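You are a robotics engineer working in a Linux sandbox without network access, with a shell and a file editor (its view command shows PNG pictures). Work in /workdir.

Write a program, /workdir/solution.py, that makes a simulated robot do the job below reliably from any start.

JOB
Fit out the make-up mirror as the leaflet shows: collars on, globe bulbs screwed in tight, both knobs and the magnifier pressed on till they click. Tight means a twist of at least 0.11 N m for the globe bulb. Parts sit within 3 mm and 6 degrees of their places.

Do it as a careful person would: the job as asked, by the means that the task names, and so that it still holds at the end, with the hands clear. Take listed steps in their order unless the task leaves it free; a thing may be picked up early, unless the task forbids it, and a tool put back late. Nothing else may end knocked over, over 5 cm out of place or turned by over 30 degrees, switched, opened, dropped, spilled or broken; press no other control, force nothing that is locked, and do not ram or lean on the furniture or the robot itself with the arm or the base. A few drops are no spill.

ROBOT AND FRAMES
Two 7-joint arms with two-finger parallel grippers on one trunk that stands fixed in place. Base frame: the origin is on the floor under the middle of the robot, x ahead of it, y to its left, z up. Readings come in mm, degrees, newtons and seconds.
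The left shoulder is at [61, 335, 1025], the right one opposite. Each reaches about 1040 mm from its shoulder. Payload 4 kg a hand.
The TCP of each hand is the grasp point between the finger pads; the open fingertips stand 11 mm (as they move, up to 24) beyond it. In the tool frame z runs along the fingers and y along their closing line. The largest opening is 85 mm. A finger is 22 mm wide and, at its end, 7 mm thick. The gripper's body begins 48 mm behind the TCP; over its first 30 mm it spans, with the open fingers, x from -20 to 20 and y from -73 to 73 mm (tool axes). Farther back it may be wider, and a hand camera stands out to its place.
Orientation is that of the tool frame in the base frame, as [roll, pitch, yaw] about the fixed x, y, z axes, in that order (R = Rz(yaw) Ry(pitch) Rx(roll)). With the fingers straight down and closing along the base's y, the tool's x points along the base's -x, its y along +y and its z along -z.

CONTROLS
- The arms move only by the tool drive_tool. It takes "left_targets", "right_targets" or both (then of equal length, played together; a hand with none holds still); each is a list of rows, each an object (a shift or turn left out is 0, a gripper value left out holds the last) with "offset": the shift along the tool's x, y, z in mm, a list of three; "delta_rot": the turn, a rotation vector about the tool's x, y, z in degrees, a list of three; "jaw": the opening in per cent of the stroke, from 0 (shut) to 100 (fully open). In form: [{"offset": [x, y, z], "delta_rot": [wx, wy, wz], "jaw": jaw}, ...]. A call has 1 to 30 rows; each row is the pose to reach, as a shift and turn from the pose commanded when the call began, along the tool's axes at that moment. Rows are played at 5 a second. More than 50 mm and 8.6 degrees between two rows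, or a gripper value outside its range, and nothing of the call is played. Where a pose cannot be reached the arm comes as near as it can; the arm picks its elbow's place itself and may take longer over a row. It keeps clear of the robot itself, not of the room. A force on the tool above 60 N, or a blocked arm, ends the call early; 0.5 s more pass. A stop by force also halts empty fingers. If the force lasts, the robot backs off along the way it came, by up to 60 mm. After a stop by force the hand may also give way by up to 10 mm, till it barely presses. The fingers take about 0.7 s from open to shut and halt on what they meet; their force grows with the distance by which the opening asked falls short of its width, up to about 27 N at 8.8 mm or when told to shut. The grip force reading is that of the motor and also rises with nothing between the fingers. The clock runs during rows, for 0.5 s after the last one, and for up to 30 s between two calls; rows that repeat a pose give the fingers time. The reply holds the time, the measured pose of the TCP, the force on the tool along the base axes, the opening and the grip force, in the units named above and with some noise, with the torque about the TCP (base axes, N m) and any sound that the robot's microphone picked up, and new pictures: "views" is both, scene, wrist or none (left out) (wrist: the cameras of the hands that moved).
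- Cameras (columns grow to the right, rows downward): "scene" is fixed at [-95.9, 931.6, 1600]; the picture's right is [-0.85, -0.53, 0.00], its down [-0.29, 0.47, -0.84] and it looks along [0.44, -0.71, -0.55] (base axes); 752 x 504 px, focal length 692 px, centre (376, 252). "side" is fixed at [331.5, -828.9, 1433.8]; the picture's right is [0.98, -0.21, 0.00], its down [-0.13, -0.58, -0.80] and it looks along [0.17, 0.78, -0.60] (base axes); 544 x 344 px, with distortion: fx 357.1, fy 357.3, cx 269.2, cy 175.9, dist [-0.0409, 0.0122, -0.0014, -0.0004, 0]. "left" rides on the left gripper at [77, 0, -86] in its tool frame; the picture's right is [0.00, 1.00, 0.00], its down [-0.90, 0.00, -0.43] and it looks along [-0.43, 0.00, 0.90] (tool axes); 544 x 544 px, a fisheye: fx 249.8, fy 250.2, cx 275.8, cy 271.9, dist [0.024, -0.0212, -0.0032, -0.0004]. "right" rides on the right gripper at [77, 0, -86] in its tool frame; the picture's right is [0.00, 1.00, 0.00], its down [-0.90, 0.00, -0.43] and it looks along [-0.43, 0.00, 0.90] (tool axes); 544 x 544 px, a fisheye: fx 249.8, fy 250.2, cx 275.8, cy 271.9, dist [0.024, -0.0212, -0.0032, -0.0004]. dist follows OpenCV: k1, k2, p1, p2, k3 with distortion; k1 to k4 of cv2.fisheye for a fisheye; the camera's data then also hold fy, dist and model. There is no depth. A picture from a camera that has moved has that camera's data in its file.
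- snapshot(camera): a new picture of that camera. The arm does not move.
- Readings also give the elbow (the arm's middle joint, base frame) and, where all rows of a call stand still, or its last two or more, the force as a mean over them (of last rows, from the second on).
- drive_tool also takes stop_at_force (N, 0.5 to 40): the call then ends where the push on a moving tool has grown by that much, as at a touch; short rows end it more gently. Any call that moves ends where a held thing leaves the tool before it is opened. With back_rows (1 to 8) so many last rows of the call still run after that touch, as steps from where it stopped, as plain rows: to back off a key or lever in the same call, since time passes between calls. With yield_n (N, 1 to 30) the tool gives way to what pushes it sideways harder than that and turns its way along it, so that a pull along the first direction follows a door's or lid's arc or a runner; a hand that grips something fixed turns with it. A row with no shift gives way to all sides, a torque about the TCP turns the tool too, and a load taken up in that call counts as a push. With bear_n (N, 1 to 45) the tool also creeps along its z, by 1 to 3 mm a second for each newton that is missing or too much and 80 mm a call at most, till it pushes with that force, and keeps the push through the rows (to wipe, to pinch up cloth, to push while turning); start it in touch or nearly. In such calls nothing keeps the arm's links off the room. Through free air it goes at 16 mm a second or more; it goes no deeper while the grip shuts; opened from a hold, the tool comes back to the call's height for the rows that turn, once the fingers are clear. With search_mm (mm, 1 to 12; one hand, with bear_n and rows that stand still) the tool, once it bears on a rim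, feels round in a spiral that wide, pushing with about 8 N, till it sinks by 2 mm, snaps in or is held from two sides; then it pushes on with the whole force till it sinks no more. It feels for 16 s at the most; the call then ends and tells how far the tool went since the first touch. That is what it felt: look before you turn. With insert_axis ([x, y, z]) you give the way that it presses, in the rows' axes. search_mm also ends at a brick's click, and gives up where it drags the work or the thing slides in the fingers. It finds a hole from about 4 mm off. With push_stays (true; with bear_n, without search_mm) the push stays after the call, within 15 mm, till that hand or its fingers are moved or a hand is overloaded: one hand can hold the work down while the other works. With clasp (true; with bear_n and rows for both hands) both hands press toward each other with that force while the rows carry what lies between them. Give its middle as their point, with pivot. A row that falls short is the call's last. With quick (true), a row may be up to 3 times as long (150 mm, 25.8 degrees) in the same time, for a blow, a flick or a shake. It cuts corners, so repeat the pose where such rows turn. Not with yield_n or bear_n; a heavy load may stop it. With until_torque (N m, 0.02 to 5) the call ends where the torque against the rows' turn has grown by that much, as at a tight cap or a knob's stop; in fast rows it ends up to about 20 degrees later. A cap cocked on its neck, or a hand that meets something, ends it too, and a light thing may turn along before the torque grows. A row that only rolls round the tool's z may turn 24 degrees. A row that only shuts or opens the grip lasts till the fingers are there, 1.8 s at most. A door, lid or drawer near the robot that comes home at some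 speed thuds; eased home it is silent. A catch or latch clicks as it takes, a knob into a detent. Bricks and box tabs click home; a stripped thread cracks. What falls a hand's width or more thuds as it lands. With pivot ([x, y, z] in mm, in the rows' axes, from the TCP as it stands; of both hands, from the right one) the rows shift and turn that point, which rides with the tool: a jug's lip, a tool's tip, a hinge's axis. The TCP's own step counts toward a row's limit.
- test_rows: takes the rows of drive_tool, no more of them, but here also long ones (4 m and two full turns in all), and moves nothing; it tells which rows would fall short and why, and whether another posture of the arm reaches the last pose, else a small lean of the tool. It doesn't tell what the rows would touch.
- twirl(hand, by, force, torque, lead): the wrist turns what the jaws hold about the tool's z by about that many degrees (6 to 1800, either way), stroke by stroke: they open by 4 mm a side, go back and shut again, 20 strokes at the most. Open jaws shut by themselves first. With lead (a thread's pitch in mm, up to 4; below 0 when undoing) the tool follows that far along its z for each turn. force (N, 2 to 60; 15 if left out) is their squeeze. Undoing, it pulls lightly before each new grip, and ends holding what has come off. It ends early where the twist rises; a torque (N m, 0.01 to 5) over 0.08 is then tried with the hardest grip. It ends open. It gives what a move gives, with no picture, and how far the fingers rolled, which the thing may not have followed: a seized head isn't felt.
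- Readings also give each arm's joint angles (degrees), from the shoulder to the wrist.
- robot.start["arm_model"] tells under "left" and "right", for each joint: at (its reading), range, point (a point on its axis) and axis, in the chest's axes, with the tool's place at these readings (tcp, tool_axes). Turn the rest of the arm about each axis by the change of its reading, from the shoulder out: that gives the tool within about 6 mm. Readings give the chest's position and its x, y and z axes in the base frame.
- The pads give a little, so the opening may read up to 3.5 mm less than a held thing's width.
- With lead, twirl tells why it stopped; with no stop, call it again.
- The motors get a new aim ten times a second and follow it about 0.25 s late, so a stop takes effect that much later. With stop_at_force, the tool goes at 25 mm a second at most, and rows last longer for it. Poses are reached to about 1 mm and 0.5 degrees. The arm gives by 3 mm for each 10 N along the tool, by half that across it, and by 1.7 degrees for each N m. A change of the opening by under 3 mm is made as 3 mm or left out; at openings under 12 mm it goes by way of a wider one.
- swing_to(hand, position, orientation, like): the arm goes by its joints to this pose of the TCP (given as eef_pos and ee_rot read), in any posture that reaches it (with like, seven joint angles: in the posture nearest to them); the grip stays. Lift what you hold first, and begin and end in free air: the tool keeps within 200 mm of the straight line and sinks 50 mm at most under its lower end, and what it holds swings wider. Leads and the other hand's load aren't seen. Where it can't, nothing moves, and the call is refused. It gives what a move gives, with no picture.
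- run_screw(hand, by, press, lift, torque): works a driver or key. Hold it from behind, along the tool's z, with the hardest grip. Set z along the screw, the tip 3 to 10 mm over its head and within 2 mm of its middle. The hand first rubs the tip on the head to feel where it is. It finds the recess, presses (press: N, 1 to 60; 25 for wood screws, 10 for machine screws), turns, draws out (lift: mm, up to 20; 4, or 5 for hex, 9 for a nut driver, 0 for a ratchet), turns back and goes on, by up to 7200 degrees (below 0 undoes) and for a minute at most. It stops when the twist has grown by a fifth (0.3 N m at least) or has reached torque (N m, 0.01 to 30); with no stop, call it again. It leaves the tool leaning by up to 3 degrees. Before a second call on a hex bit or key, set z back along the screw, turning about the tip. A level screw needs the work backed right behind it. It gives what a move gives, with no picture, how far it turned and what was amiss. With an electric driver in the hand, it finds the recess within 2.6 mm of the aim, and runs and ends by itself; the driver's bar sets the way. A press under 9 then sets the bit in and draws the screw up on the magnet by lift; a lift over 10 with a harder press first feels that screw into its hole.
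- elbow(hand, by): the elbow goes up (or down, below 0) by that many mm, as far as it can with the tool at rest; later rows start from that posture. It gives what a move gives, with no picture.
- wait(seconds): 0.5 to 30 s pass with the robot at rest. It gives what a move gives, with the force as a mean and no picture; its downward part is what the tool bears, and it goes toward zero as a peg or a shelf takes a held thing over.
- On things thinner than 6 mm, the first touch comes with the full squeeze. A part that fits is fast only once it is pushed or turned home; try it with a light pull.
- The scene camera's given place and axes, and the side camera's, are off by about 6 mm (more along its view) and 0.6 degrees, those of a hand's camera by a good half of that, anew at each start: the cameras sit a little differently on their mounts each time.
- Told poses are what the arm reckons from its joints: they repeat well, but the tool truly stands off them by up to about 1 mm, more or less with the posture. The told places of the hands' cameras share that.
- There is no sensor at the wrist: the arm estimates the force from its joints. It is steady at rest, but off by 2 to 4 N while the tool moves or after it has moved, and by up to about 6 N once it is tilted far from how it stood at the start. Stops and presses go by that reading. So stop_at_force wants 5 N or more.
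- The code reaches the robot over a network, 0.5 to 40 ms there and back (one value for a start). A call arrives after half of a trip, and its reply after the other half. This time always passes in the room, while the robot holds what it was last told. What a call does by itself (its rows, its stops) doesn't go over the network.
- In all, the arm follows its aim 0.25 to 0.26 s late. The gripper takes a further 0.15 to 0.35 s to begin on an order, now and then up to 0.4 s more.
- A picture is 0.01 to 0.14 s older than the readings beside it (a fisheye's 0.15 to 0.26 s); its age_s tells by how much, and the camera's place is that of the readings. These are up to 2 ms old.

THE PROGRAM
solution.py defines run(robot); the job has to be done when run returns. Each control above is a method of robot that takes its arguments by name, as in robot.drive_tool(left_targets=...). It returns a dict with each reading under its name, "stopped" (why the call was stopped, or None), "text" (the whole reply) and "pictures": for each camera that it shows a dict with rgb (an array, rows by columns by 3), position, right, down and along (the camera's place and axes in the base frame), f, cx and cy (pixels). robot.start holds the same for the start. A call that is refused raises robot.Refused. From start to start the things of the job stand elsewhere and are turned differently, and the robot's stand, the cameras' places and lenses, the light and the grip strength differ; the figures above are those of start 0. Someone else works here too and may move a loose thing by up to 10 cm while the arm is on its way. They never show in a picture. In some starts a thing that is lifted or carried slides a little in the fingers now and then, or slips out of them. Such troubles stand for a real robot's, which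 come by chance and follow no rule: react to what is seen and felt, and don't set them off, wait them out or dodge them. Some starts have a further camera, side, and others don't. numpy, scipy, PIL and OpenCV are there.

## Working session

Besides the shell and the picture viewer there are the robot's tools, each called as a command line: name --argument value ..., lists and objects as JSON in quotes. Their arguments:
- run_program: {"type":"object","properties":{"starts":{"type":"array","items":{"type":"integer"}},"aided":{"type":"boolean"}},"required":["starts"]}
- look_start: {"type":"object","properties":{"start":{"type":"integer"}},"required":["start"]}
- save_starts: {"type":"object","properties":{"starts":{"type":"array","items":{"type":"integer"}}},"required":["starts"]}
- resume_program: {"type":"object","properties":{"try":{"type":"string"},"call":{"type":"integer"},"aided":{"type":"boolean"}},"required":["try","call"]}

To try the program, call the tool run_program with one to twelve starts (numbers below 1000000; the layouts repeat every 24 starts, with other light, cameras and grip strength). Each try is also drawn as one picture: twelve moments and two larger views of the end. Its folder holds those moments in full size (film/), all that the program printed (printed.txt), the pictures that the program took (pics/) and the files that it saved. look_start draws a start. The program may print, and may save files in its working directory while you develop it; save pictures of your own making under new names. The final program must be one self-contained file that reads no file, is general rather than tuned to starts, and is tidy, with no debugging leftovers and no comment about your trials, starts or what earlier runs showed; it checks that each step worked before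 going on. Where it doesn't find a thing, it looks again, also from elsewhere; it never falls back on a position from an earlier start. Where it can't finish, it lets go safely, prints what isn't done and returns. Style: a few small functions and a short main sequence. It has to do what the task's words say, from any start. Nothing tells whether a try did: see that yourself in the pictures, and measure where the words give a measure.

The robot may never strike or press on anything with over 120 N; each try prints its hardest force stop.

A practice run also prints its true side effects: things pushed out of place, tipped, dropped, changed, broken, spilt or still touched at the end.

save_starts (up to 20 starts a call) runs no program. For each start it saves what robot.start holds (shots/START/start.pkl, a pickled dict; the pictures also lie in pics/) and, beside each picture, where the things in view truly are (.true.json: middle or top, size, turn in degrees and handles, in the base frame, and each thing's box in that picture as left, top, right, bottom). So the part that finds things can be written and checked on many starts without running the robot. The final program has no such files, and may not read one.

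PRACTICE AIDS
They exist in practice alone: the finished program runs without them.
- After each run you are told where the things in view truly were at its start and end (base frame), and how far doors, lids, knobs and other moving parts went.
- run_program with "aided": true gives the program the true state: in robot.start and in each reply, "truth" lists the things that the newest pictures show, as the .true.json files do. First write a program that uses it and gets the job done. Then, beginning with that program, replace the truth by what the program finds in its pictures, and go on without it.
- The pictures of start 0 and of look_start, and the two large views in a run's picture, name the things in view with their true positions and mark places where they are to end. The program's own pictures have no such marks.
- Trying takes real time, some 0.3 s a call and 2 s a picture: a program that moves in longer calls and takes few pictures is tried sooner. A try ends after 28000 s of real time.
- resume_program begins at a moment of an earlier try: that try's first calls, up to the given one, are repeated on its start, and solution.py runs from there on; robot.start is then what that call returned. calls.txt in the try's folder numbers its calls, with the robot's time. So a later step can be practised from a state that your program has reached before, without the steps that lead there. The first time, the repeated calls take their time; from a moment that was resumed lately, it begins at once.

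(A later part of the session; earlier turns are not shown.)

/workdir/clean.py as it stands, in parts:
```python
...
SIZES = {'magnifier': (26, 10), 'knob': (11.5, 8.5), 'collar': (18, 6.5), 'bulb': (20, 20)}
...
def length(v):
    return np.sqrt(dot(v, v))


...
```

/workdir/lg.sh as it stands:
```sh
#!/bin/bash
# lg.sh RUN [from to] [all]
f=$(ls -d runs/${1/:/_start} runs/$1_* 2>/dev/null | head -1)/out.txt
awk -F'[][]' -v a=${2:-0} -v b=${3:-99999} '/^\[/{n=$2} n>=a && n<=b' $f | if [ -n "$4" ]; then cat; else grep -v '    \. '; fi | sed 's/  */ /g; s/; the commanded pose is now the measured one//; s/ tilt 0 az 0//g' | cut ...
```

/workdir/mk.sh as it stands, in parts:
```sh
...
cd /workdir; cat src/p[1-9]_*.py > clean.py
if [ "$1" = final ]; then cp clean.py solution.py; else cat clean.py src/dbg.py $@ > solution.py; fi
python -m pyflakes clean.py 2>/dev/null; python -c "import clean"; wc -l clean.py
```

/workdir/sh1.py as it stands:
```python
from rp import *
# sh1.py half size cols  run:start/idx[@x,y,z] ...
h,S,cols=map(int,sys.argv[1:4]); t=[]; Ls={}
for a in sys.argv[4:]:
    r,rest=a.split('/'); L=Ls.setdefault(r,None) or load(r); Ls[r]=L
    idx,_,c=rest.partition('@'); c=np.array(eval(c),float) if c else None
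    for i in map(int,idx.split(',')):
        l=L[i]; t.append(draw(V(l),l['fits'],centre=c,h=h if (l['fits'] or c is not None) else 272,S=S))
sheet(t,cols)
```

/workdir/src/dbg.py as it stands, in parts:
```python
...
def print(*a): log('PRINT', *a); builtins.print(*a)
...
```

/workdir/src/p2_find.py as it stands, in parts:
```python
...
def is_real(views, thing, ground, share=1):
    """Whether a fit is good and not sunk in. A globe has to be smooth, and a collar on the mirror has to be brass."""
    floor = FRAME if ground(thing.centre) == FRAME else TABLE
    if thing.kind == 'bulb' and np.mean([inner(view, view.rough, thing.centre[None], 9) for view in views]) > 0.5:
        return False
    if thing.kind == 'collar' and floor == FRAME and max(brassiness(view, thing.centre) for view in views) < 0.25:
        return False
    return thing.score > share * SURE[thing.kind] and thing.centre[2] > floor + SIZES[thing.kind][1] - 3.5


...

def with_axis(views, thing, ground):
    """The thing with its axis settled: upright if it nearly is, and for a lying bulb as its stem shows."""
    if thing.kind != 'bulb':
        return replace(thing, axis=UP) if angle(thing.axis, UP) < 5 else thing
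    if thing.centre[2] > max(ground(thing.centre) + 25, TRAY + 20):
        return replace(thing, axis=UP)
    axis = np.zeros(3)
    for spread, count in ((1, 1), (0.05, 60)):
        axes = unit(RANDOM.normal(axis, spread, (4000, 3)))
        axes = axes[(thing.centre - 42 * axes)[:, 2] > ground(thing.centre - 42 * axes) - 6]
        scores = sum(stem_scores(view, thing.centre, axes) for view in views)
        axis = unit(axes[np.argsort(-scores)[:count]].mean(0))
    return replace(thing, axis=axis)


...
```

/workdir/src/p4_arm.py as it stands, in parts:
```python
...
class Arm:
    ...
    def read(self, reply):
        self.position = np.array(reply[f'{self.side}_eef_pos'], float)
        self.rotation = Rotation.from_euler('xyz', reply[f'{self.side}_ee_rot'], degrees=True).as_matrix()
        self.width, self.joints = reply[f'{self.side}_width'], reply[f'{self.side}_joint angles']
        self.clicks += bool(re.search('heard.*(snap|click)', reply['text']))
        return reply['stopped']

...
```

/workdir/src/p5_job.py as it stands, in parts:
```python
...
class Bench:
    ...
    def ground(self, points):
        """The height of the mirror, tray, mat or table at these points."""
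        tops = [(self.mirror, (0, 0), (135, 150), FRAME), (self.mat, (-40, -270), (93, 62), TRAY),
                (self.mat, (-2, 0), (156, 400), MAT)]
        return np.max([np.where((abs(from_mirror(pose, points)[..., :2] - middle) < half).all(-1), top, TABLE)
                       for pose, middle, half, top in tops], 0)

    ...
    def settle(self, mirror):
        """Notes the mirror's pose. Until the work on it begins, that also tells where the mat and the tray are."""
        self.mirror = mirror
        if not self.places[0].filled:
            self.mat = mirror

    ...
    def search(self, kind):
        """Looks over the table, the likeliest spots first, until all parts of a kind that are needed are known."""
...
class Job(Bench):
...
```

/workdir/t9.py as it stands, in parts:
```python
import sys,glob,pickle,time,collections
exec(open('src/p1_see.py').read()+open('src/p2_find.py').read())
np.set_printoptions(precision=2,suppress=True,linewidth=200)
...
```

View /workdir/v/a.png

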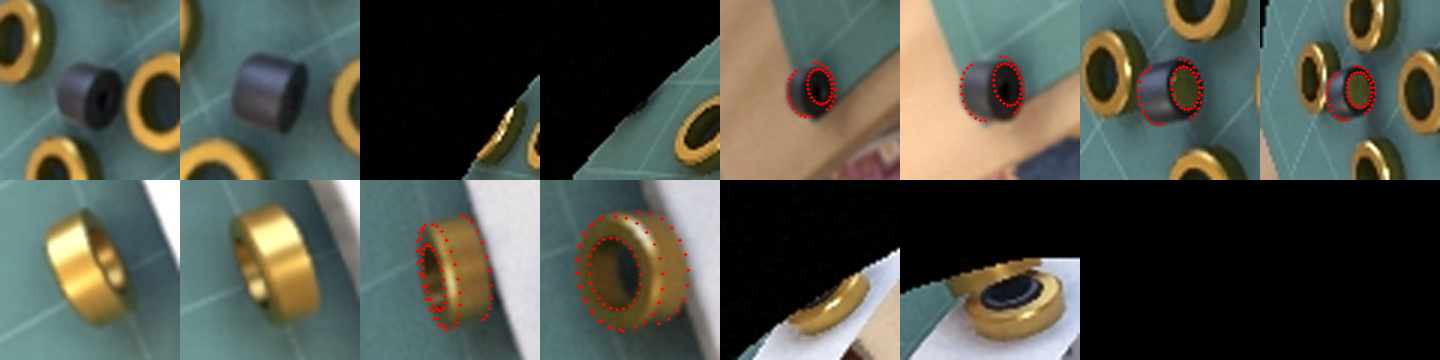

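run_program --starts '[244,246,251,252,253,255,256,257,258,259,262,263]' --aided false

```text
start 244: the program ran to its end; ended at 1757 s after 1070 calls; force stops 0; side effects: none; picture: runs/025_start244/film.png
truly, at the start (base frame, mm): make-up mirror middle [725.0, 20.0, 827.0], turned -90.0 degrees; brass collar middle [615.0, 235.0, 811.0], turned -90.0 degrees; brass collar middle [615.0, 300.0, 811.0], turned -90.0 degrees; brass collar middle [680.0, 235.0, 811.0], turned -90.0 degrees; brass collar middle [680.0, 300.0, 811.0], turned -90.0 degrees; brass collar middle [735.0, 259.0, 811.0], turned 86.0 degrees; brass collar middle [754.0, 419.0, 811.0], turned 45.0 degrees; globe bulb middle [623.0, -219.0, 841.0], turned -90.0 degrees; globe bulb middle [685.0, -219.0, 841.0], turned -90.0 degrees; globe bulb middle [747.0, -219.0, 841.0], turned -90.0 degrees; globe bulb middle [623.0, -281.0, 841.0], turned -90.0 degrees; globe bulb middle [690.0, -347.0, 821.0], turned 134.0 degrees; globe bulb middle [619.0, -360.0, 821.0], turned 156.0 degrees; dimmer knob middle [561.0, 288.0, 811.0], turned -98.0 degrees; dimmer knob middle [758.0, 350.0, 814.0], turned 39.0 degrees; spot magnifier middle [664.0, 419.0, 814.0], turned -74.0 degrees
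truly, at the end (base frame, mm): make-up mirror middle [727.0, 19.0, 827.0], turned -90.0 degrees; brass collar middle [672.0, 137.0, 839.0], turned -97.0 degrees; brass collar middle [747.0, -99.0, 839.0], turned -120.0 degrees; brass collar middle [747.0, 137.0, 839.0], turned -100.0 degrees; brass collar middle [821.0, -99.0, 839.0], turned -125.0 degrees; brass collar middle [823.0, 136.0, 839.0], turned 86.0 degrees; brass collar middle [672.0, -99.0, 839.0], turned -15.0 degrees; globe bulb middle [672.0, 137.0, 867.0], turned 135.0 degrees; globe bulb middle [747.0, 137.0, 867.0], turned 114.0 degrees; globe bulb middle [822.0, 137.0, 867.0], turned 121.0 degrees; globe bulb middle [822.0, -99.0, 867.0], turned 102.0 degrees; globe bulb middle [747.0, -99.0, 867.0], turned -25.0 degrees; globe bulb middle [672.0, -99.0, 867.0], turned 27.0 degrees; dimmer knob middle [627.0, -43.0, 842.0], turned -178.0 degrees; dimmer knob middle [627.0, 81.0, 842.0], turned -53.0 degrees; spot magnifier middle [629.0, 19.0, 843.0], turned -114.0 degrees

start 246: the program ran to its end; ended at 1803 s after 1138 calls; force stops 0; side effects: none; picture: runs/025_start246/film.png
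truly, at the start (base frame, mm): make-up mirror middle [625.0, -30.0, 827.0], turned -90.0 degrees; brass collar middle [515.0, 185.0, 811.0], turned -90.0 degrees; brass collar middle [515.0, 250.0, 811.0], turned -90.0 degrees; brass collar middle [580.0, 185.0, 811.0], turned -90.0 degrees; brass collar middle [580.0, 250.0, 811.0], turned -90.0 degrees; brass collar middle [663.0, 156.0, 811.0], turned 23.0 degrees; brass collar middle [663.0, 247.0, 811.0], turned 67.0 degrees; globe bulb middle [523.0, -269.0, 841.0], turned -90.0 degrees; globe bulb middle [585.0, -269.0, 841.0], turned -90.0 degrees; globe bulb middle [647.0, -269.0, 841.0], turned -90.0 degrees; globe bulb middle [523.0, -331.0, 841.0], turned -90.0 degrees; globe bulb middle [519.0, -406.0, 822.0], turned 135.0 degrees; globe bulb middle [653.0, -472.0, 817.0], turned -74.0 degrees; dimmer knob middle [491.0, 323.0, 814.0], turned -49.0 degrees; dimmer knob middle [642.0, 327.0, 814.0], turned 139.0 degrees; spot magnifier middle [582.0, 320.0, 815.0], turned -90.0 degrees
truly, at the end (base frame, mm): make-up mirror middle [625.0, -30.0, 827.0], turned -90.0 degrees; brass collar middle [570.0, 88.0, 839.0], turned -101.0 degrees; brass collar middle [571.0, -149.0, 839.0], turned -120.0 degrees; brass collar middle [645.0, 88.0, 839.0], turned -91.0 degrees; brass collar middle [645.0, -148.0, 839.0], turned -119.0 degrees; brass collar middle [720.0, 87.0, 839.0], turned 63.0 degrees; brass collar middle [720.0, -148.0, 839.0], turned 37.0 degrees; globe bulb middle [570.0, 88.0, 867.0], turned 93.0 degrees; globe bulb middle [645.0, 88.0, 867.0], turned 123.0 degrees; globe bulb middle [720.0, 88.0, 867.0], turned 114.0 degrees; globe bulb middle [720.0, -148.0, 867.0], turned 112.0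 degrees; globe bulb middle [645.0, -148.0, 867.0], turned 26.0 degrees; globe bulb middle [570.0, -148.0, 867.0], turned -149.0 degrees; dimmer knob middle [525.0, -92.0, 842.0], turned -89.0 degrees; dimmer knob middle [525.0, 32.0, 842.0], turned 50.0 degrees; spot magnifier middle [527.0, -30.0, 843.0], turned -130.0 degrees

start 251: the program ran to its end; ended at 1688 s after 1051 calls; force stops 0; side effects: none; picture: runs/025_start251/film.png
truly, at the start (base frame, mm): make-up mirror middle [675.0, -80.0, 827.0], turned -90.0 degrees; brass collar middle [565.0, 135.0, 811.0], turned -90.0 degrees; brass collar middle [565.0, 200.0, 811.0], turned -90.0 degrees; brass collar middle [630.0, 135.0, 811.0], turned -90.0 degrees; brass collar middle [639.0, 235.0, 811.0], turned 57.0 degrees; brass collar middle [693.0, 109.0, 811.0], turned -23.0 degrees; brass collar middle [715.0, 190.0, 811.0], turned 158.0 degrees; globe bulb middle [573.0, -319.0, 841.0], turned -90.0 degrees; globe bulb middle [635.0, -319.0, 841.0], turned -90.0 degrees; globe bulb middle [697.0, -319.0, 841.0], turned -90.0 degrees; globe bulb middle [652.0, -476.0, 819.0], turned -88.0 degrees; globe bulb middle [635.0, -381.0, 841.0], turned -90.0 degrees; globe bulb middle [562.0, -420.0, 837.0], turned -131.0 degrees; dimmer knob middle [551.0, 282.0, 814.0], turned -176.0 degrees; dimmer knob middle [715.0, 309.0, 814.0], turned 101.0 degrees; spot magnifier middle [627.0, 305.0, 815.0], turned 170.0 degrees
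truly, at the end (base frame, mm): make-up mirror middle [674.0, -80.0, 827.0], turned -90.0 degrees; brass collar middle [619.0, 38.0, 839.0], turned -101.0 degrees; brass collar middle [694.0, -197.0, 839.0], turned -118.0 degrees; brass collar middle [694.0, 38.0, 839.0], turned -100.0 degrees; brass collar middle [620.0, -198.0, 839.0], turned 27.0 degrees; brass collar middle [769.0, 39.0, 839.0], turned 18.0 degrees; brass collar middle [770.0, -198.0, 839.0], turned 128.0 degrees; globe bulb middle [619.0, 38.0, 867.0], turned 124.0 degrees; globe bulb middle [694.0, 38.0, 867.0], turned 123.0 degrees; globe bulb middle [769.0, 38.0, 867.0], turned 123.0 degrees; globe bulb middle [620.0, -198.0, 867.0], turned 68.0 degrees; globe bulb middle [770.0, -198.0, 867.0], turned 104.0 degrees; globe bulb middle [695.0, -198.0, 867.0], turned 73.0 degrees; dimmer knob middle [574.0, -142.0, 842.0], turned 103.0 degrees; dimmer knob middle [574.0, -18.0, 842.0], turned 11.0 degrees; spot magnifier middle [576.0, -80.0, 843.0], turned 130.0 degrees

start 252: the program ran to its end; ended at 1784 s after 1118 calls; force stops 0; side effects: none; picture: runs/025_start252/film.png
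truly, at the start (base frame, mm): make-up mirror middle [625.0, -80.0, 827.0], turned -90.0 degrees; brass collar middle [515.0, 135.0, 811.0], turned -90.0 degrees; brass collar middle [515.0, 200.0, 811.0], turned -90.0 degrees; brass collar middle [580.0, 107.0, 811.0], turned 69.0 degrees; brass collar middle [580.0, 200.0, 811.0], turned -90.0 degrees; brass collar middle [648.0, 114.0, 811.0], turned 95.0 degrees; brass collar middle [676.0, 184.0, 811.0], turned -156.0 degrees; globe bulb middle [523.0, -319.0, 841.0], turned -90.0 degrees; globe bulb middle [585.0, -319.0, 841.0], turned -90.0 degrees; globe bulb middle [647.0, -319.0, 841.0], turned -90.0 degrees; globe bulb middle [661.0, -478.0, 819.0], turned -77.0 degrees; globe bulb middle [508.0, -431.0, 827.0], turned -29.0 degrees; globe bulb middle [478.0, -523.0, 817.0], turned 127.0 degrees; dimmer knob middle [487.0, 295.0, 814.0], turned -47.0 degrees; dimmer knob middle [655.0, 270.0, 814.0], turned -90.0 degrees; spot magnifier middle [582.0, 270.0, 815.0], turned -90.0 degrees
truly, at the end (base frame, mm): make-up mirror middle [625.0, -80.0, 827.0], turned -90.0 degrees; brass collar middle [571.0, 38.0, 839.0], turned -105.0 degrees; brass collar middle [570.0, -197.0, 839.0], turned -122.0 degrees; brass collar middle [646.0, 38.0, 839.0], turned 102.0 degrees; brass collar middle [645.0, -198.0, 839.0], turned -118.0 degrees; brass collar middle [720.0, 38.0, 839.0], turned 94.0 degrees; brass collar middle [721.0, -198.0, 839.0], turned 175.0 degrees; globe bulb middle [570.0, 38.0, 867.0], turned 135.0 degrees; globe bulb middle [645.0, 38.0, 867.0], turned 122.0 degrees; globe bulb middle [720.0, 38.0, 867.0], turned 122.0 degrees; globe bulb middle [720.0, -198.0, 867.0], turned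 31.0 degrees; globe bulb middle [645.0, -198.0, 867.0], turned -14.0 degrees; globe bulb middle [570.0, -198.0, 867.0], turned 28.0 degrees; dimmer knob middle [525.0, -18.0, 842.0], turned -117.0 degrees; dimmer knob middle [525.0, -142.0, 842.0], turned -134.0 degrees; spot magnifier middle [527.0, -80.0, 843.0], turned -120.0 degrees

start 253: the program ran to its end; ended at 1807 s after 1117 calls; force stops 0; side effects: none; picture: runs/025_start253/film.png
truly, at the start (base frame, mm): make-up mirror middle [725.0, 20.0, 827.0], turned -90.0 degrees; brass collar middle [615.0, 235.0, 811.0], turned -90.0 degrees; brass collar middle [615.0, 300.0, 811.0], turned -90.0 degrees; brass collar middle [680.0, 235.0, 811.0], turned -90.0 degrees; brass collar middle [680.0, 300.0, 811.0], turned -90.0 degrees; brass collar middle [745.0, 235.0, 811.0], turned -90.0 degrees; brass collar middle [745.0, 300.0, 811.0], turned -90.0 degrees; globe bulb middle [623.0, -219.0, 841.0], turned -90.0 degrees; globe bulb middle [685.0, -219.0, 841.0], turned -90.0 degrees; globe bulb middle [747.0, -219.0, 841.0], turned -90.0 degrees; globe bulb middle [623.0, -281.0, 841.0], turned -90.0 degrees; globe bulb middle [635.0, -431.0, 817.0], turned -67.0 degrees; globe bulb middle [740.0, -338.0, 826.0], turned -122.0 degrees; dimmer knob middle [564.0, 286.0, 812.0], turned -132.0 degrees; dimmer knob middle [787.0, 351.0, 814.0], turned 104.0 degrees; spot magnifier middle [663.0, 411.0, 815.0], turned -118.0 degrees
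truly, at the end (base frame, mm): make-up mirror middle [726.0, 20.0, 827.0], turned -90.0 degrees; brass collar middle [670.0, 138.0, 839.0], turned -99.0 degrees; brass collar middle [670.0, -98.0, 839.0], turned -130.0 degrees; brass collar middle [745.0, 139.0, 839.0], turned -100.0 degrees; brass collar middle [746.0, -99.0, 839.0], turned -120.0 degrees; brass collar middle [820.0, 138.0, 839.0], turned -88.0 degrees; brass collar middle [821.0, -97.0, 839.0], turned -120.0 degrees; globe bulb middle [670.0, 138.0, 867.0], turned 132.0 degrees; globe bulb middle [745.0, 138.0, 867.0], turned 111.0 degrees; globe bulb middle [820.0, 138.0, 867.0], turned 122.0 degrees; globe bulb middle [821.0, -98.0, 867.0], turned 102.0 degrees; globe bulb middle [746.0, -98.0, 867.0], turned -177.0 degrees; globe bulb middle [671.0, -98.0, 867.0], turned -156.0 degrees; dimmer knob middle [626.0, -42.0, 842.0], turned 147.0 degrees; dimmer knob middle [625.0, 82.0, 842.0], turned 16.0 degrees; spot magnifier middle [628.0, 20.0, 843.0], turned -159.0 degrees

start 255: the program ran to its end; ended at 1721 s after 1062 calls; force stops 0; side effects: none; picture: runs/025_start255/film.png
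truly, at the start (base frame, mm): make-up mirror middle [675.0, -80.0, 827.0], turned -90.0 degrees; brass collar middle [563.0, 124.0, 811.0], turned 90.0 degrees; brass collar middle [565.0, 200.0, 811.0], turned -90.0 degrees; brass collar middle [630.0, 135.0, 811.0], turned -90.0 degrees; brass collar middle [630.0, 200.0, 811.0], turned -90.0 degrees; brass collar middle [695.0, 135.0, 811.0], turned -90.0 degrees; brass collar middle [711.0, 214.0, 811.0], turned 177.0 degrees; globe bulb middle [573.0, -319.0, 841.0], turned -90.0 degrees; globe bulb middle [635.0, -319.0, 841.0], turned -90.0 degrees; globe bulb middle [697.0, -319.0, 841.0], turned -90.0 degrees; globe bulb middle [625.0, -448.0, 822.0], turned 12.0 degrees; globe bulb middle [688.0, -520.0, 817.0], turned -119.0 degrees; globe bulb middle [550.0, -468.0, 819.0], turned -99.0 degrees; dimmer knob middle [544.0, 278.0, 814.0], turned 47.0 degrees; dimmer knob middle [688.0, 310.0, 814.0], turned 102.0 degrees; spot magnifier middle [632.0, 270.0, 815.0], turned -90.0 degrees
truly, at the end (base frame, mm): make-up mirror middle [677.0, -81.0, 827.0], turned -90.0 degrees; brass collar middle [621.0, 36.0, 839.0], turned 80.0 degrees; brass collar middle [622.0, -199.0, 839.0], turned -120.0 degrees; brass collar middle [696.0, 37.0, 839.0], turned -100.0 degrees; brass collar middle [697.0, -199.0, 839.0], turned -118.0 degrees; brass collar middle [770.0, 37.0, 839.0], turned -92.0 degrees; brass collar middle [772.0, -198.0, 839.0], turned 148.0 degrees; globe bulb middle [621.0, 37.0, 867.0], turned 122.0 degrees; globe bulb middle [696.0, 37.0, 867.0], turned 123.0 degrees; globe bulb middle [771.0, 37.0, 867.0], turned 124.0 degrees; globe bulb middle [772.0, -199.0, 867.0], turned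 94.0 degrees; globe bulb middle [622.0, -199.0, 867.0], turned 86.0 degrees; globe bulb middle [697.0, -199.0, 867.0], turned 66.0 degrees; dimmer knob middle [577.0, -144.0, 842.0], turned -33.0 degrees; dimmer knob middle [576.0, -20.0, 842.0], turned 14.0 degrees; spot magnifier middle [579.0, -82.0, 843.0], turned -120.0 degrees

start 256: the program ran to its end; ended at 1670 s after 1043 calls; force stops 0; side effects: none; picture: runs/025_start256/film.png
truly, at the start (base frame, mm): make-up mirror middle [625.0, 20.0, 827.0], turned -90.0 degrees; brass collar middle [515.0, 235.0, 811.0], turned -90.0 degrees; brass collar middle [515.0, 300.0, 811.0], turned -90.0 degrees; brass collar middle [580.0, 235.0, 811.0], turned -90.0 degrees; brass collar middle [580.0, 300.0, 811.0], turned -90.0 degrees; brass collar middle [645.0, 208.0, 811.0], turned -112.0 degrees; brass collar middle [658.0, 422.0, 810.0], turned -151.0 degrees; globe bulb middle [523.0, -219.0, 841.0], turned -90.0 degrees; globe bulb middle [585.0, -219.0, 841.0], turned -90.0 degrees; globe bulb middle [647.0, -219.0, 841.0], turned -90.0 degrees; globe bulb middle [523.0, -281.0, 841.0], turned -90.0 degrees; globe bulb middle [522.0, -337.0, 821.0], turned 161.0 degrees; globe bulb middle [598.0, -356.0, 821.0], turned -159.0 degrees; dimmer knob middle [514.0, 422.0, 812.0], turned 156.0 degrees; dimmer knob middle [655.0, 338.0, 814.0], turned -156.0 degrees; spot magnifier middle [581.0, 394.0, 815.0], turned -168.0 degrees
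truly, at the end (base frame, mm): make-up mirror middle [625.0, 22.0, 827.0], turned -90.0 degrees; brass collar middle [570.0, 140.0, 839.0], turned -99.0 degrees; brass collar middle [645.0, -96.0, 839.0], turned -130.0 degrees; brass collar middle [645.0, 140.0, 839.0], turned -100.0 degrees; brass collar middle [719.0, -96.0, 839.0], turned -120.0 degrees; brass collar middle [720.0, 140.0, 839.0], turned -71.0 degrees; brass collar middle [569.0, -96.0, 839.0], turned 157.0 degrees; globe bulb middle [570.0, 140.0, 867.0], turned 133.0 degrees; globe bulb middle [645.0, 140.0, 867.0], turned 124.0 degrees; globe bulb middle [720.0, 140.0, 867.0], turned 124.0 degrees; globe bulb middle [720.0, -96.0, 867.0], turned 104.0 degrees; globe bulb middle [570.0, -96.0, 867.0], turned 44.0 degrees; globe bulb middle [645.0, -96.0, 867.0], turned 66.0 degrees; dimmer knob middle [525.0, 84.0, 842.0], turned 46.0 degrees; dimmer knob middle [525.0, -40.0, 842.0], turned 114.0 degrees; spot magnifier middle [527.0, 22.0, 843.0], turned 152.0 degrees

start 257: the program ran to its end; ended at 1770 s after 1095 calls; force stops 0; side effects: none; picture: runs/025_start257/film.png
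truly, at the start (base frame, mm): make-up mirror middle [625.0, 20.0, 827.0], turned -90.0 degrees; brass collar middle [515.0, 235.0, 811.0], turned -90.0 degrees; brass collar middle [515.0, 300.0, 811.0], turned -90.0 degrees; brass collar middle [580.0, 235.0, 811.0], turned -90.0 degrees; brass collar middle [580.0, 300.0, 811.0], turned -90.0 degrees; brass collar middle [681.0, 238.0, 811.0], turned -174.0 degrees; brass collar middle [645.0, 300.0, 811.0], turned -90.0 degrees; globe bulb middle [523.0, -219.0, 841.0], turned -90.0 degrees; globe bulb middle [585.0, -219.0, 841.0], turned -90.0 degrees; globe bulb middle [647.0, -219.0, 841.0], turned -90.0 degrees; globe bulb middle [575.0, -466.0, 817.0], turned 113.0 degrees; globe bulb middle [548.0, -423.0, 817.0], turned 159.0 degrees; globe bulb middle [647.0, -281.0, 841.0], turned -90.0 degrees; dimmer knob middle [510.0, 370.0, 814.0], turned -90.0 degrees; dimmer knob middle [690.0, 349.0, 814.0], turned 44.0 degrees; spot magnifier middle [582.0, 370.0, 815.0], turned -90.0 degrees
truly, at the end (base frame, mm): make-up mirror middle [624.0, 21.0, 827.0], turned -90.0 degrees; brass collar middle [569.0, 139.0, 839.0], turned -99.0 degrees; brass collar middle [569.0, -97.0, 839.0], turned -131.0 degrees; brass collar middle [644.0, 139.0, 839.0], turned -99.0 degrees; brass collar middle [644.0, -97.0, 839.0], turned -130.0 degrees; brass collar middle [718.0, 139.0, 839.0], turned 177.0 degrees; brass collar middle [718.0, -97.0, 839.0], turned -120.0 degrees; globe bulb middle [569.0, 139.0, 867.0], turned 124.0 degrees; globe bulb middle [644.0, 139.0, 867.0], turned 121.0 degrees; globe bulb middle [719.0, 139.0, 867.0], turned 134.0 degrees; globe bulb middle [644.0, -97.0, 867.0], turned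 106.0 degrees; globe bulb middle [569.0, -97.0, 867.0], turned 62.0 degrees; globe bulb middle [719.0, -97.0, 867.0], turned 103.0 degrees; dimmer knob middle [524.0, -41.0, 842.0], turned -150.0 degrees; dimmer knob middle [524.0, 83.0, 842.0], turned -37.0 degrees; spot magnifier middle [526.0, 21.0, 843.0], turned -120.0 degrees

start 258: the program ran to its end; ended at 1953 s after 1214 calls; force stops 0; side effects: none; picture: runs/025_start258/film.png
truly, at the start (base frame, mm): make-up mirror middle [675.0, -30.0, 827.0], turned -90.0 degrees; brass collar middle [567.0, 309.0, 811.0], turned -152.0 degrees; brass collar middle [565.0, 250.0, 811.0], turned -90.0 degrees; brass collar middle [630.0, 185.0, 811.0], turned -90.0 degrees; brass collar middle [630.0, 250.0, 811.0], turned -90.0 degrees; brass collar middle [695.0, 185.0, 811.0], turned -90.0 degrees; brass collar middle [724.0, 247.0, 811.0], turned 171.0 degrees; globe bulb middle [573.0, -269.0, 841.0], turned -90.0 degrees; globe bulb middle [635.0, -269.0, 841.0], turned -90.0 degrees; globe bulb middle [697.0, -269.0, 841.0], turned -90.0 degrees; globe bulb middle [724.0, -424.0, 819.0], turned -97.0 degrees; globe bulb middle [571.0, -439.0, 827.0], turned -80.0 degrees; globe bulb middle [622.0, -384.0, 821.0], turned -136.0 degrees; dimmer knob middle [510.0, 330.0, 811.0], turned -163.0 degrees; dimmer knob middle [706.0, 298.0, 814.0], turned -163.0 degrees; spot magnifier middle [652.0, 345.0, 815.0], turned 91.0 degrees
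truly, at the end (base frame, mm): make-up mirror middle [675.0, -31.0, 827.0], turned -90.0 degrees; brass collar middle [619.0, -148.0, 839.0], turned 168.0 degrees; brass collar middle [694.0, -149.0, 839.0], turned -114.0 degrees; brass collar middle [695.0, 87.0, 839.0], turned -102.0 degrees; brass collar middle [619.0, 87.0, 839.0], turned -99.0 degrees; brass collar middle [770.0, 87.0, 839.0], turned -97.0 degrees; brass collar middle [770.0, -149.0, 839.0], turned 150.0 degrees; globe bulb middle [620.0, 88.0, 867.0], turned 124.0 degrees; globe bulb middle [695.0, 87.0, 867.0], turned 111.0 degrees; globe bulb middle [770.0, 87.0, 867.0], turned 113.0 degrees; globe bulb middle [769.0, -149.0, 867.0], turned 3.0 degrees; globe bulb middle [619.0, -148.0, 867.0], turned 101.0 degrees; globe bulb middle [694.0, -149.0, 867.0], turned 48.0 degrees; dimmer knob middle [575.0, 32.0, 842.0], turned 156.0 degrees; dimmer knob middle [574.0, -92.0, 842.0], turned 136.0 degrees; spot magnifier middle [577.0, -30.0, 843.0], turned 51.0 degrees

start 259: the program ran to its end; ended at 1762 s after 1073 calls; force stops 0; side effects: none; picture: runs/025_start259/film.png
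truly, at the start (base frame, mm): make-up mirror middle [725.0, -80.0, 827.0], turned -90.0 degrees; brass collar middle [615.0, 135.0, 811.0], turned -90.0 degrees; brass collar middle [615.0, 200.0, 811.0], turned -90.0 degrees; brass collar middle [671.0, 120.0, 811.0], turned -53.0 degrees; brass collar middle [680.0, 200.0, 811.0], turned -90.0 degrees; brass collar middle [745.0, 135.0, 811.0], turned -90.0 degrees; brass collar middle [745.0, 200.0, 811.0], turned -90.0 degrees; globe bulb middle [623.0, -319.0, 841.0], turned -90.0 degrees; globe bulb middle [685.0, -319.0, 841.0], turned -90.0 degrees; globe bulb middle [747.0, -319.0, 841.0], turned -90.0 degrees; globe bulb middle [652.0, -455.0, 821.0], turned -163.0 degrees; globe bulb middle [775.0, -459.0, 821.0], turned -30.0 degrees; globe bulb middle [747.0, -381.0, 841.0], turned -90.0 degrees; dimmer knob middle [592.0, 320.0, 812.0], turned -146.0 degrees; dimmer knob middle [715.0, 313.0, 814.0], turned -134.0 degrees; spot magnifier middle [658.0, 270.0, 815.0], turned 93.0 degrees
truly, at the end (base frame, mm): make-up mirror middle [728.0, -84.0, 827.0], turned -90.0 degrees; brass collar middle [672.0, 34.0, 839.0], turned -100.0 degrees; brass collar middle [672.0, -202.0, 839.0], turned -118.0 degrees; brass collar middle [747.0, 34.0, 839.0], turned -53.0 degrees; brass collar middle [748.0, -202.0, 839.0], turned -119.0 degrees; brass collar middle [823.0, 34.0, 839.0], turned -92.0 degrees; brass collar middle [822.0, -202.0, 839.0], turned -119.0 degrees; globe bulb middle [673.0, 34.0, 867.0], turned 124.0 degrees; globe bulb middle [748.0, 34.0, 867.0], turned 123.0 degrees; globe bulb middle [823.0, 34.0, 867.0], turned 122.0 degrees; globe bulb middle [672.0, -202.0, 867.0], turned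 -29.0 degrees; globe bulb middle [747.0, -202.0, 867.0], turned 122.0 degrees; globe bulb middle [822.0, -202.0, 867.0], turned 105.0 degrees; dimmer knob middle [627.0, -146.0, 842.0], turned 176.0 degrees; dimmer knob middle [628.0, -22.0, 842.0], turned 175.0 degrees; spot magnifier middle [630.0, -84.0, 843.0], turned 63.0 degrees

start 262: the program ran to its end; ended at 1927 s after 1214 calls; force stops 0; side effects: none; picture: runs/025_start262/film.png
truly, at the start (base frame, mm): make-up mirror middle [675.0, 70.0, 827.0], turned -90.0 degrees; brass collar middle [565.0, 285.0, 811.0], turned -90.0 degrees; brass collar middle [565.0, 350.0, 811.0], turned -90.0 degrees; brass collar middle [663.0, 296.0, 811.0], turned -81.0 degrees; brass collar middle [615.0, 359.0, 811.0], turned 93.0 degrees; brass collar middle [724.0, 259.0, 811.0], turned 22.0 degrees; brass collar middle [695.0, 350.0, 811.0], turned -90.0 degrees; globe bulb middle [573.0, -169.0, 841.0], turned -90.0 degrees; globe bulb middle [635.0, -169.0, 841.0], turned -90.0 degrees; globe bulb middle [697.0, -169.0, 841.0], turned -90.0 degrees; globe bulb middle [629.0, -279.0, 821.0], turned -32.0 degrees; globe bulb middle [716.0, -302.0, 822.0], turned -138.0 degrees; globe bulb middle [528.0, -326.0, 818.0], turned -178.0 degrees; dimmer knob middle [521.0, 439.0, 814.0], turned -124.0 degrees; dimmer knob middle [705.0, 420.0, 814.0], turned -90.0 degrees; spot magnifier middle [597.0, 425.0, 815.0], turned 110.0 degrees
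truly, at the end (base frame, mm): make-up mirror middle [678.0, 69.0, 827.0], turned -90.0 degrees; brass collar middle [622.0, 187.0, 839.0], turned -90.0 degrees; brass collar middle [624.0, -49.0, 839.0], turned -120.0 degrees; brass collar middle [698.0, 187.0, 839.0], turned -91.0 degrees; brass collar middle [699.0, -49.0, 839.0], turned 63.0 degrees; brass collar middle [773.0, 187.0, 839.0], turned 73.0 degrees; brass collar middle [772.0, -48.0, 839.0], turned -120.0 degrees; globe bulb middle [623.0, 187.0, 867.0], turned 115.0 degrees; globe bulb middle [698.0, 187.0, 867.0], turned 115.0 degrees; globe bulb middle [773.0, 187.0, 867.0], turned 134.0 degrees; globe bulb middle [623.0, -49.0, 867.0], turned 98.0 degrees; globe bulb middle [773.0, -49.0, 867.0], turned 37.0 degrees; globe bulb middle [698.0, -49.0, 867.0], turned 65.0 degrees; dimmer knob middle [578.0, 131.0, 842.0], turned 165.0 degrees; dimmer knob middle [578.0, 7.0, 842.0], turned -156.0 degrees; spot magnifier middle [580.0, 69.0, 843.0], turned 70.0 degrees

start 263: the program ran to its end; ended at 1794 s after 1129 calls; force stops 0; side effects: none; picture: runs/025_start263/film.png
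truly, at the start (base frame, mm): make-up mirror middle [675.0, -130.0, 827.0], turned -90.0 degrees; brass collar middle [565.0, 85.0, 811.0], turned -90.0 degrees; brass collar middle [565.0, 150.0, 811.0], turned -90.0 degrees; brass collar middle [630.0, 85.0, 811.0], turned -90.0 degrees; brass collar middle [720.0, 204.0, 811.0], turned 176.0 degrees; brass collar middle [715.0, 75.0, 811.0], turned 79.0 degrees; brass collar middle [695.0, 150.0, 811.0], turned -90.0 degrees; globe bulb middle [573.0, -369.0, 841.0], turned -90.0 degrees; globe bulb middle [635.0, -369.0, 841.0], turned -90.0 degrees; globe bulb middle [697.0, -369.0, 841.0], turned -90.0 degrees; globe bulb middle [716.0, -494.0, 822.0], turned 153.0 degrees; globe bulb middle [635.0, -488.0, 822.0], turned 160.0 degrees; globe bulb middle [558.0, -494.0, 821.0], turned 159.0 degrees; dimmer knob middle [574.0, 253.0, 814.0], turned -136.0 degrees; dimmer knob middle [706.0, 269.0, 813.0], turned -34.0 degrees; spot magnifier middle [639.0, 250.0, 815.0], turned 84.0 degrees
truly, at the end (base frame, mm): make-up mirror middle [675.0, -130.0, 827.0], turned -90.0 degrees; brass collar middle [621.0, -13.0, 839.0], turned -92.0 degrees; brass collar middle [694.0, -248.0, 839.0], turned -111.0 degrees; brass collar middle [696.0, -12.0, 839.0], turned -100.0 degrees; brass collar middle [620.0, -248.0, 839.0], turned 136.0 degrees; brass collar middle [770.0, -13.0, 839.0], turned 72.0 degrees; brass collar middle [770.0, -249.0, 839.0], turned -112.0 degrees; globe bulb middle [621.0, -12.0, 867.0], turned 123.0 degrees; globe bulb middle [696.0, -13.0, 867.0], turned 123.0 degrees; globe bulb middle [771.0, -13.0, 867.0], turned 113.0 degrees; globe bulb middle [769.0, -249.0, 867.0], turned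 0.0 degrees; globe bulb middle [619.0, -248.0, 867.0], turned 9.0 degrees; globe bulb middle [694.0, -249.0, 867.0], turned 28.0 degrees; dimmer knob middle [575.0, -192.0, 842.0], turned -176.0 degrees; dimmer knob middle [575.0, -68.0, 842.0], turned -108.0 degrees; spot magnifier middle [577.0, -130.0, 843.0], turned 54.0 degrees
```

```bash
cd /workdir; cat > sm.sh <<'EOF'
#!/bin/bash
# summary of a batch
for d in runs/$1_*; do s=${d##*start}; echo "== $s clicks $(grep -ciE 'heard.*(snap|click)' $d/out.txt) thud $(grep -ciE 'heard.*thud' $d/out.txt) crack $(grep -ciE 'crack' $d/out.txt) detours $(grep -c '> set_down' $d/out.txt) turned $(grep '< tighten' $d/out.txt | awk '{printf "%s%s ", $5, ($6=="True"?"":"?")}') $(grep -E 'TROUBLE|> press|Traceback|REFUSED|PRINT' $d/out.txt | cut -c1-110 | head -8 | sed 's/^/\n     /' | tr -s '\n')"; done
EOF
chmod +x sm.sh; ./sm.sh 025
```

```text
== 244 clicks 3 thud 0 crack 0 detours 0 turned 912 908 915 926 913 903  
     [83] > press magnifier(-98, 0)
== 246 clicks 3 thud 0 crack 0 detours 0 turned 900 902 904 906 908 908  
     [93] TROUBLE the knob is no longer where it was
== 251 clicks 3 thud 0 crack 0 detours 0 turned 907 908 908 915 902 903  
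== 252 clicks 3 thud 0 crack 0 detours 0 turned 908 903 904 905 905 902  
     [232] TROUBLE the left hand was stopped (stopped in row 3 (left hand): the held thing left the tool; the comma
== 253 clicks 3 thud 0 crack 0 detours 2 turned 919 904 901 920 913 902  
== 255 clicks 3 thud 0 crack 0 detours 0 turned 905 919 919 907 904 905  
== 256 clicks 3 thud 0 crack 0 detours 0 turned 909 907 902 909 903 903  
== 257 clicks 3 thud 0 crack 0 detours 1 turned 906 906 904 918 903 925  
== 258 clicks 3 thud 0 crack 0 detours 1 turned 937 917 909 923 906 908  
     [195] TROUBLE the collar is no longer where it was
     [351] TROUBLE the left hand was stopped (stopped in row 3 (left hand): the held thing left the tool; the comma
== 259 clicks 3 thud 0 crack 0 detours 0 turned 903 918 907 896 905 907  
== 262 clicks 3 thud 0 crack 0 detours 0 turned 901 906 902 897 907 900  
     [97] TROUBLE the knob is no longer where it was
     [924] TROUBLE the bulb is no longer where it was
== 263 clicks 3 thud 0 crack 0 detours 0 turned 907 903 904 916 911 904  
     [237] TROUBLE the collar is no longer where it was
```

```bash
cd /workdir; for x in "252 228 270" "258 347 385" "262 900 965"; do set -- $x; echo == $1; W=170 ./lg.sh 025:$1 $2 $3 | grep -vE 'register|free_hands' ; done; W=170 ./lg.sh 025:252 231 232 all | sed 's/ q \[[^]]*\]//';  W=170 ./lg.sh 025:258 350 351 all | sed 's/ q \[[^]]*\]//'
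```

```text
== 252
[228] refine pick pic [36] <collar [515.7 135.4 810.9] s 0.61> moved [0.2 0. 0. ] 0.0 
[232] TROUBLE the left hand was stopped (stopped in row 3 (left hand): the held thing left the tool)
[232] > recover collar(-55, 118)
[251] > scan [515.8 135.9 825. ]
[260] < scan pic 40 
 <collar [517.4 138.6 810.9] s 0.68> 
 <collar [580.6 200.8 811.1] s 0.67> 
 <collar [515.5 200.9 810.7] s 0.66>
[260] > scan [570.6 38.5 839.5]
[270] < scan pic 42 
 <collar [517.2 138.4 812.1] s 0.68>
[270] > put_on collar(-55, 118)
[270] > scan [517.2 138.4 812.1]
== 258
[347] refine pick pic [56] <collar [564.2 250.2 811.6] tilt 6 az -4 s 0.59> moved [0. 0.6 0. ] 0.0 
[351] TROUBLE the left hand was stopped (stopped in row 3 (left hand): the held thing left the tool)
[351] > recover collar(20, -118)
[371] > scan [564.7 250.5 825. ]
[379] < scan pic 60 
 <collar [566.7 309.1 810.6] tilt 6 az -52 s 0.60> 
 <collar [565.5 249.9 810.4] s 0.59>
[379] > scan [ 694.3 -148.4 839.5]
== 262
[904] > inspect right bulb(95, -118)
[910] < tighten turned 897 True
[910] > complete bulb(20, -118)
[910] > put_on bulb(20, -118)
[910] > scan [ 530.8 -338. 817.1]
[919] < scan pic 102 
 <bulb [ 619.7 -282.5 822.4] tilt 78 az -160 s 0.56> 
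 <bulb [ 530.8 -338. 817.6] tilt 82 az -84 s 0.48>
[919] > pick (<bulb [ 530.8 -338. 817.6] tilt 82 az -84 s 0.48>, right, <grip tilt 35 w 40 c 0.6>, R(lean 48 to 93 yaw -82), R(lean 35 to 20 yaw 20))
[924] refine pick pic [104] <bulb [ 529.1 -335. 817.6] tilt 82 az -84 s 0.41> moved [-1.7 3. 0. ] 0.0 
[924] TROUBLE the bulb is no longer where it was
[924] > recover bulb(20, -118)
[944] > scan [ 568.9 -347. 825. ]
[953] < scan pic 108 
 <bulb [ 619.1 -282.5 822.9] tilt 78 az -160 s 0.55>
[953] > scan [699.4 -48.6 886. ]
[963] < scan pic 110
[963] > put_on bulb(20, -118)
[963] > scan [ 594.8 -210.9 820. ]
[231] . drive l 1 t 334.5 [514.1, 135.2, 830.7] w 35.3 F [-0.5 0.9 0.7] Mz 0.1
[232] . drive l 3 t 335.8 [514.2, 135.9, 880.2] w 0.0 F [ 0.2 1.4 -1.3] Mz 0.08 !! stopped in row 3 (left hand): the held thing left the tool
[232] TROUBLE the left hand was stopped (stopped in row 3 (left hand): the held thing left the tool)
[232] > recover collar(-55, 118)
[232] > free_hands
[350] . drive l 1 t 492.8 [560.3, 250.1, 833.3] w 35.3 F [-0.5 1.5 -1.7] Mz -0.01
[351] . drive l 3 t 494.1 [561.0, 250.5, 887.8] w 0.0 F [ 1.2 0.7 -2.6] Mz 0.17 !! stopped in row 3 (left hand): the held thing left the tool
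[351] TROUBLE the left hand was stopped (stopped in row 3 (left hand): the held thing left the tool)
[351] > recover collar(20, -118)
[351] > free_hands
```

```bash
cd /workdir; python sh1.py 45 240 5 025:262/102,103,104,108,109@530,-337,820; W=170 ./lg.sh 025:262 963 1130 | grep -vE 'register|free_hands|> scan' | head -30
```

```text
[963] < scan pic 110
[963] > put_on bulb(20, -118)
[972] < scan pic 112 
 <bulb [ 619.8 -282.6 822.4] tilt 78 az -162 s 0.49>
[981] < scan pic 114 
 <bulb [ 619.8 -282.6 822.4] tilt 78 az -162 s 0.49>
[990] < scan pic 116 
 <bulb [ 530.7 -338.1 816.8] tilt 84 az -82 s 0.54> 
 <bulb [ 619.5 -282.5 821.8] tilt 79 az -161 s 0.53>
[999] < scan pic 118 
 <bulb [ 619.7 -282.1 822.4] tilt 78 az -160 s 0.54> 
 <bulb [ 530.8 -337.8 817.3] tilt 84 az -84 s 0.47>
[999] > pick (<bulb [ 530.8 -337.8 817.3] tilt 84 az -84 s 0.47>, right, <grip tilt 45 w 40 c 1.1>, R(lean 39 to 92 yaw -82), R(lean 45 to 20 yaw 20))
[1004] refine pick pic [120] <bulb [ 529.6 -335.7 817.3] tilt 84 az -84 s 0.47> moved [-1.2 2.2 0. ] 0.0 
[1018] > inspect right bulb(20, -118)
[1024] > tighten bulb(20, -118)
[1096] > inspect right bulb(20, -118)
[1102] < tighten turned 907 True
[1102] > complete bulb(-55, -118)
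[1102] > put_on bulb(-55, -118)
[1111] < scan pic 125 
 <bulb [ 619. -283. 822.6] tilt 77 az -160 s 0.52>
[1111] > pick (<bulb [ 619. -283. 822.6] tilt 77 az -160 s 0.52>, right, <grip tilt -65 w 40 c 5.6>, R(lean 22 to 74 yaw 13), R(lean 65 to 90 yaw -90))
[1116] refine pick pic [127] <bulb [ 618.3 -282.7 822.6] tilt 77 az -160 s 0.48> moved [-0.8 0.3 0. ] 0.0 
[1129] > inspect right bulb(-55, -118)
```

View /workdir/v/a.png

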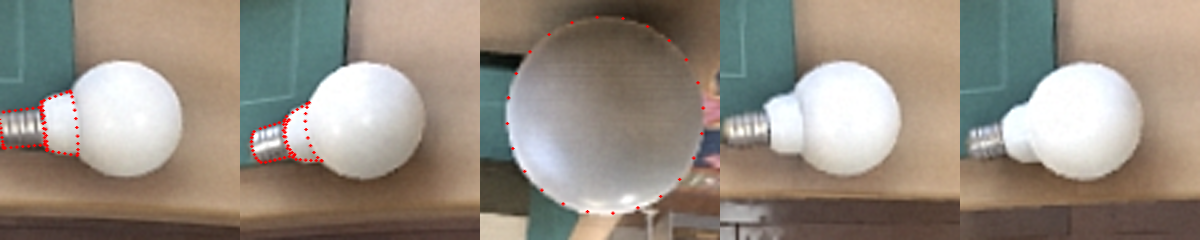

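```bash
cd /workdir; cat > e4.py <<'EOF'
from rp import *
import re
class R: start={**{f'{s}_{k}':v for s in('left','right') for k,v in dict(eef_pos=[0,0,0],ee_rot=[0,0,0],width=85,**{'joint angles':[0]*7}).items()},'text':'','stopped':None}
S={k:[] for k in SIZES}; P=[]; St=[]
for d in sorted(glob.glob('runs/02[45]_*')+glob.glob('runs/018_*')):
    t=open(d+'/out.txt').read(); j=Job(R); j.settle(np.array(re.findall(r'register \[\d+, .*?\] \[(.*?)\]',t)[1].split(),float))
    for k,c,rest in re.findall(r'> pick \(<(\w+) \[(.*?)\](.*?)> (?:insert|set_down|inspect|recover)',t,re.S):
        c=np.array(c.split(),float); sunk=j.ground(c)+SIZES[k][1]-c[2]
        m=np.array(re.search(r'moved \[(.*?)\]',rest)[1].split(),float)
        if k=='bulb' and c[2]>845: St.append(853-c[2])
        else:
            S[k].append(sunk)
            if k=='bulb': P.append((sunk,length(m)))
for k in S: print(k,len(S[k]),np.percentile(S[k],[0,5,25,50,75,95,100]))
print('standing',np.percentile(St,[0,5,25,50,75,95,100]))
P=np.array(P); print(P[P[:,1]>1.7].T)
EOF
python e4.py
```

```text
magnifier 38 [-3.1 -0.7  0.   0.4  0.6  1.1  2.1]
knob 74 [-4.8 -3.8 -1.9 -0.9 -0.5  0.4  1.3]
collar 228 [-3.8 -0.3  0.1  0.3  0.7  1.2  2. ]
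bulb 138 [-1.7 -0.8 -0.1  0.2  0.8  1.8  2.7]
standing [-1.7 -1.1 -0.7 -0.4  0.   0.5  3.9]
[[ 1.2 -0.3  1.6  1.4  2.4  2.7]
 [ 2.8  3.1  1.9  1.7  3.4  2.5]]
```

```bash
cd /workdir; python - <<'EOF'
p='src/p2_find.py'; s=open(p).read()
s=s.replace("floor + SIZES[thing.kind][1] - 3.5","floor + SIZES[thing.kind][1] - 5")
s=s.replace('''def with_axis(views, thing, ground):
    """The thing with its axis settled: upright if it nearly is, and for a lying bulb as its stem shows."""
''','''def at_rest(views, thing, ground):
    """The thing as it rests: upright if it nearly is, and a lying bulb on the ground and turned as its stem shows."""
''')
s=s.replace('''    return replace(thing, axis=axis)
''','''    sight = sum(view.eye - thing.centre for view in views)
    sunk = ground(thing.centre) + SIZES['bulb'][1] - thing.centre[2]
    return replace(thing, axis=axis, centre=thing.centre + (abs(sunk) < 4.5) * sunk * sight / sight[2])
''')
open(p,'w').write(s)
for p in ('src/p5_job.py','src/dbg.py'):
    s=open(p).read().replace('with_axis','at_rest'); open(p,'w').write(s)
EOF
./mk.sh; awk 'length>120{print FILENAME": "FNR}' clean.py; grep -l with_axis *.py | tr '\n' ' '
```

```text
1029 clean.py
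b1.py b7.py 
```

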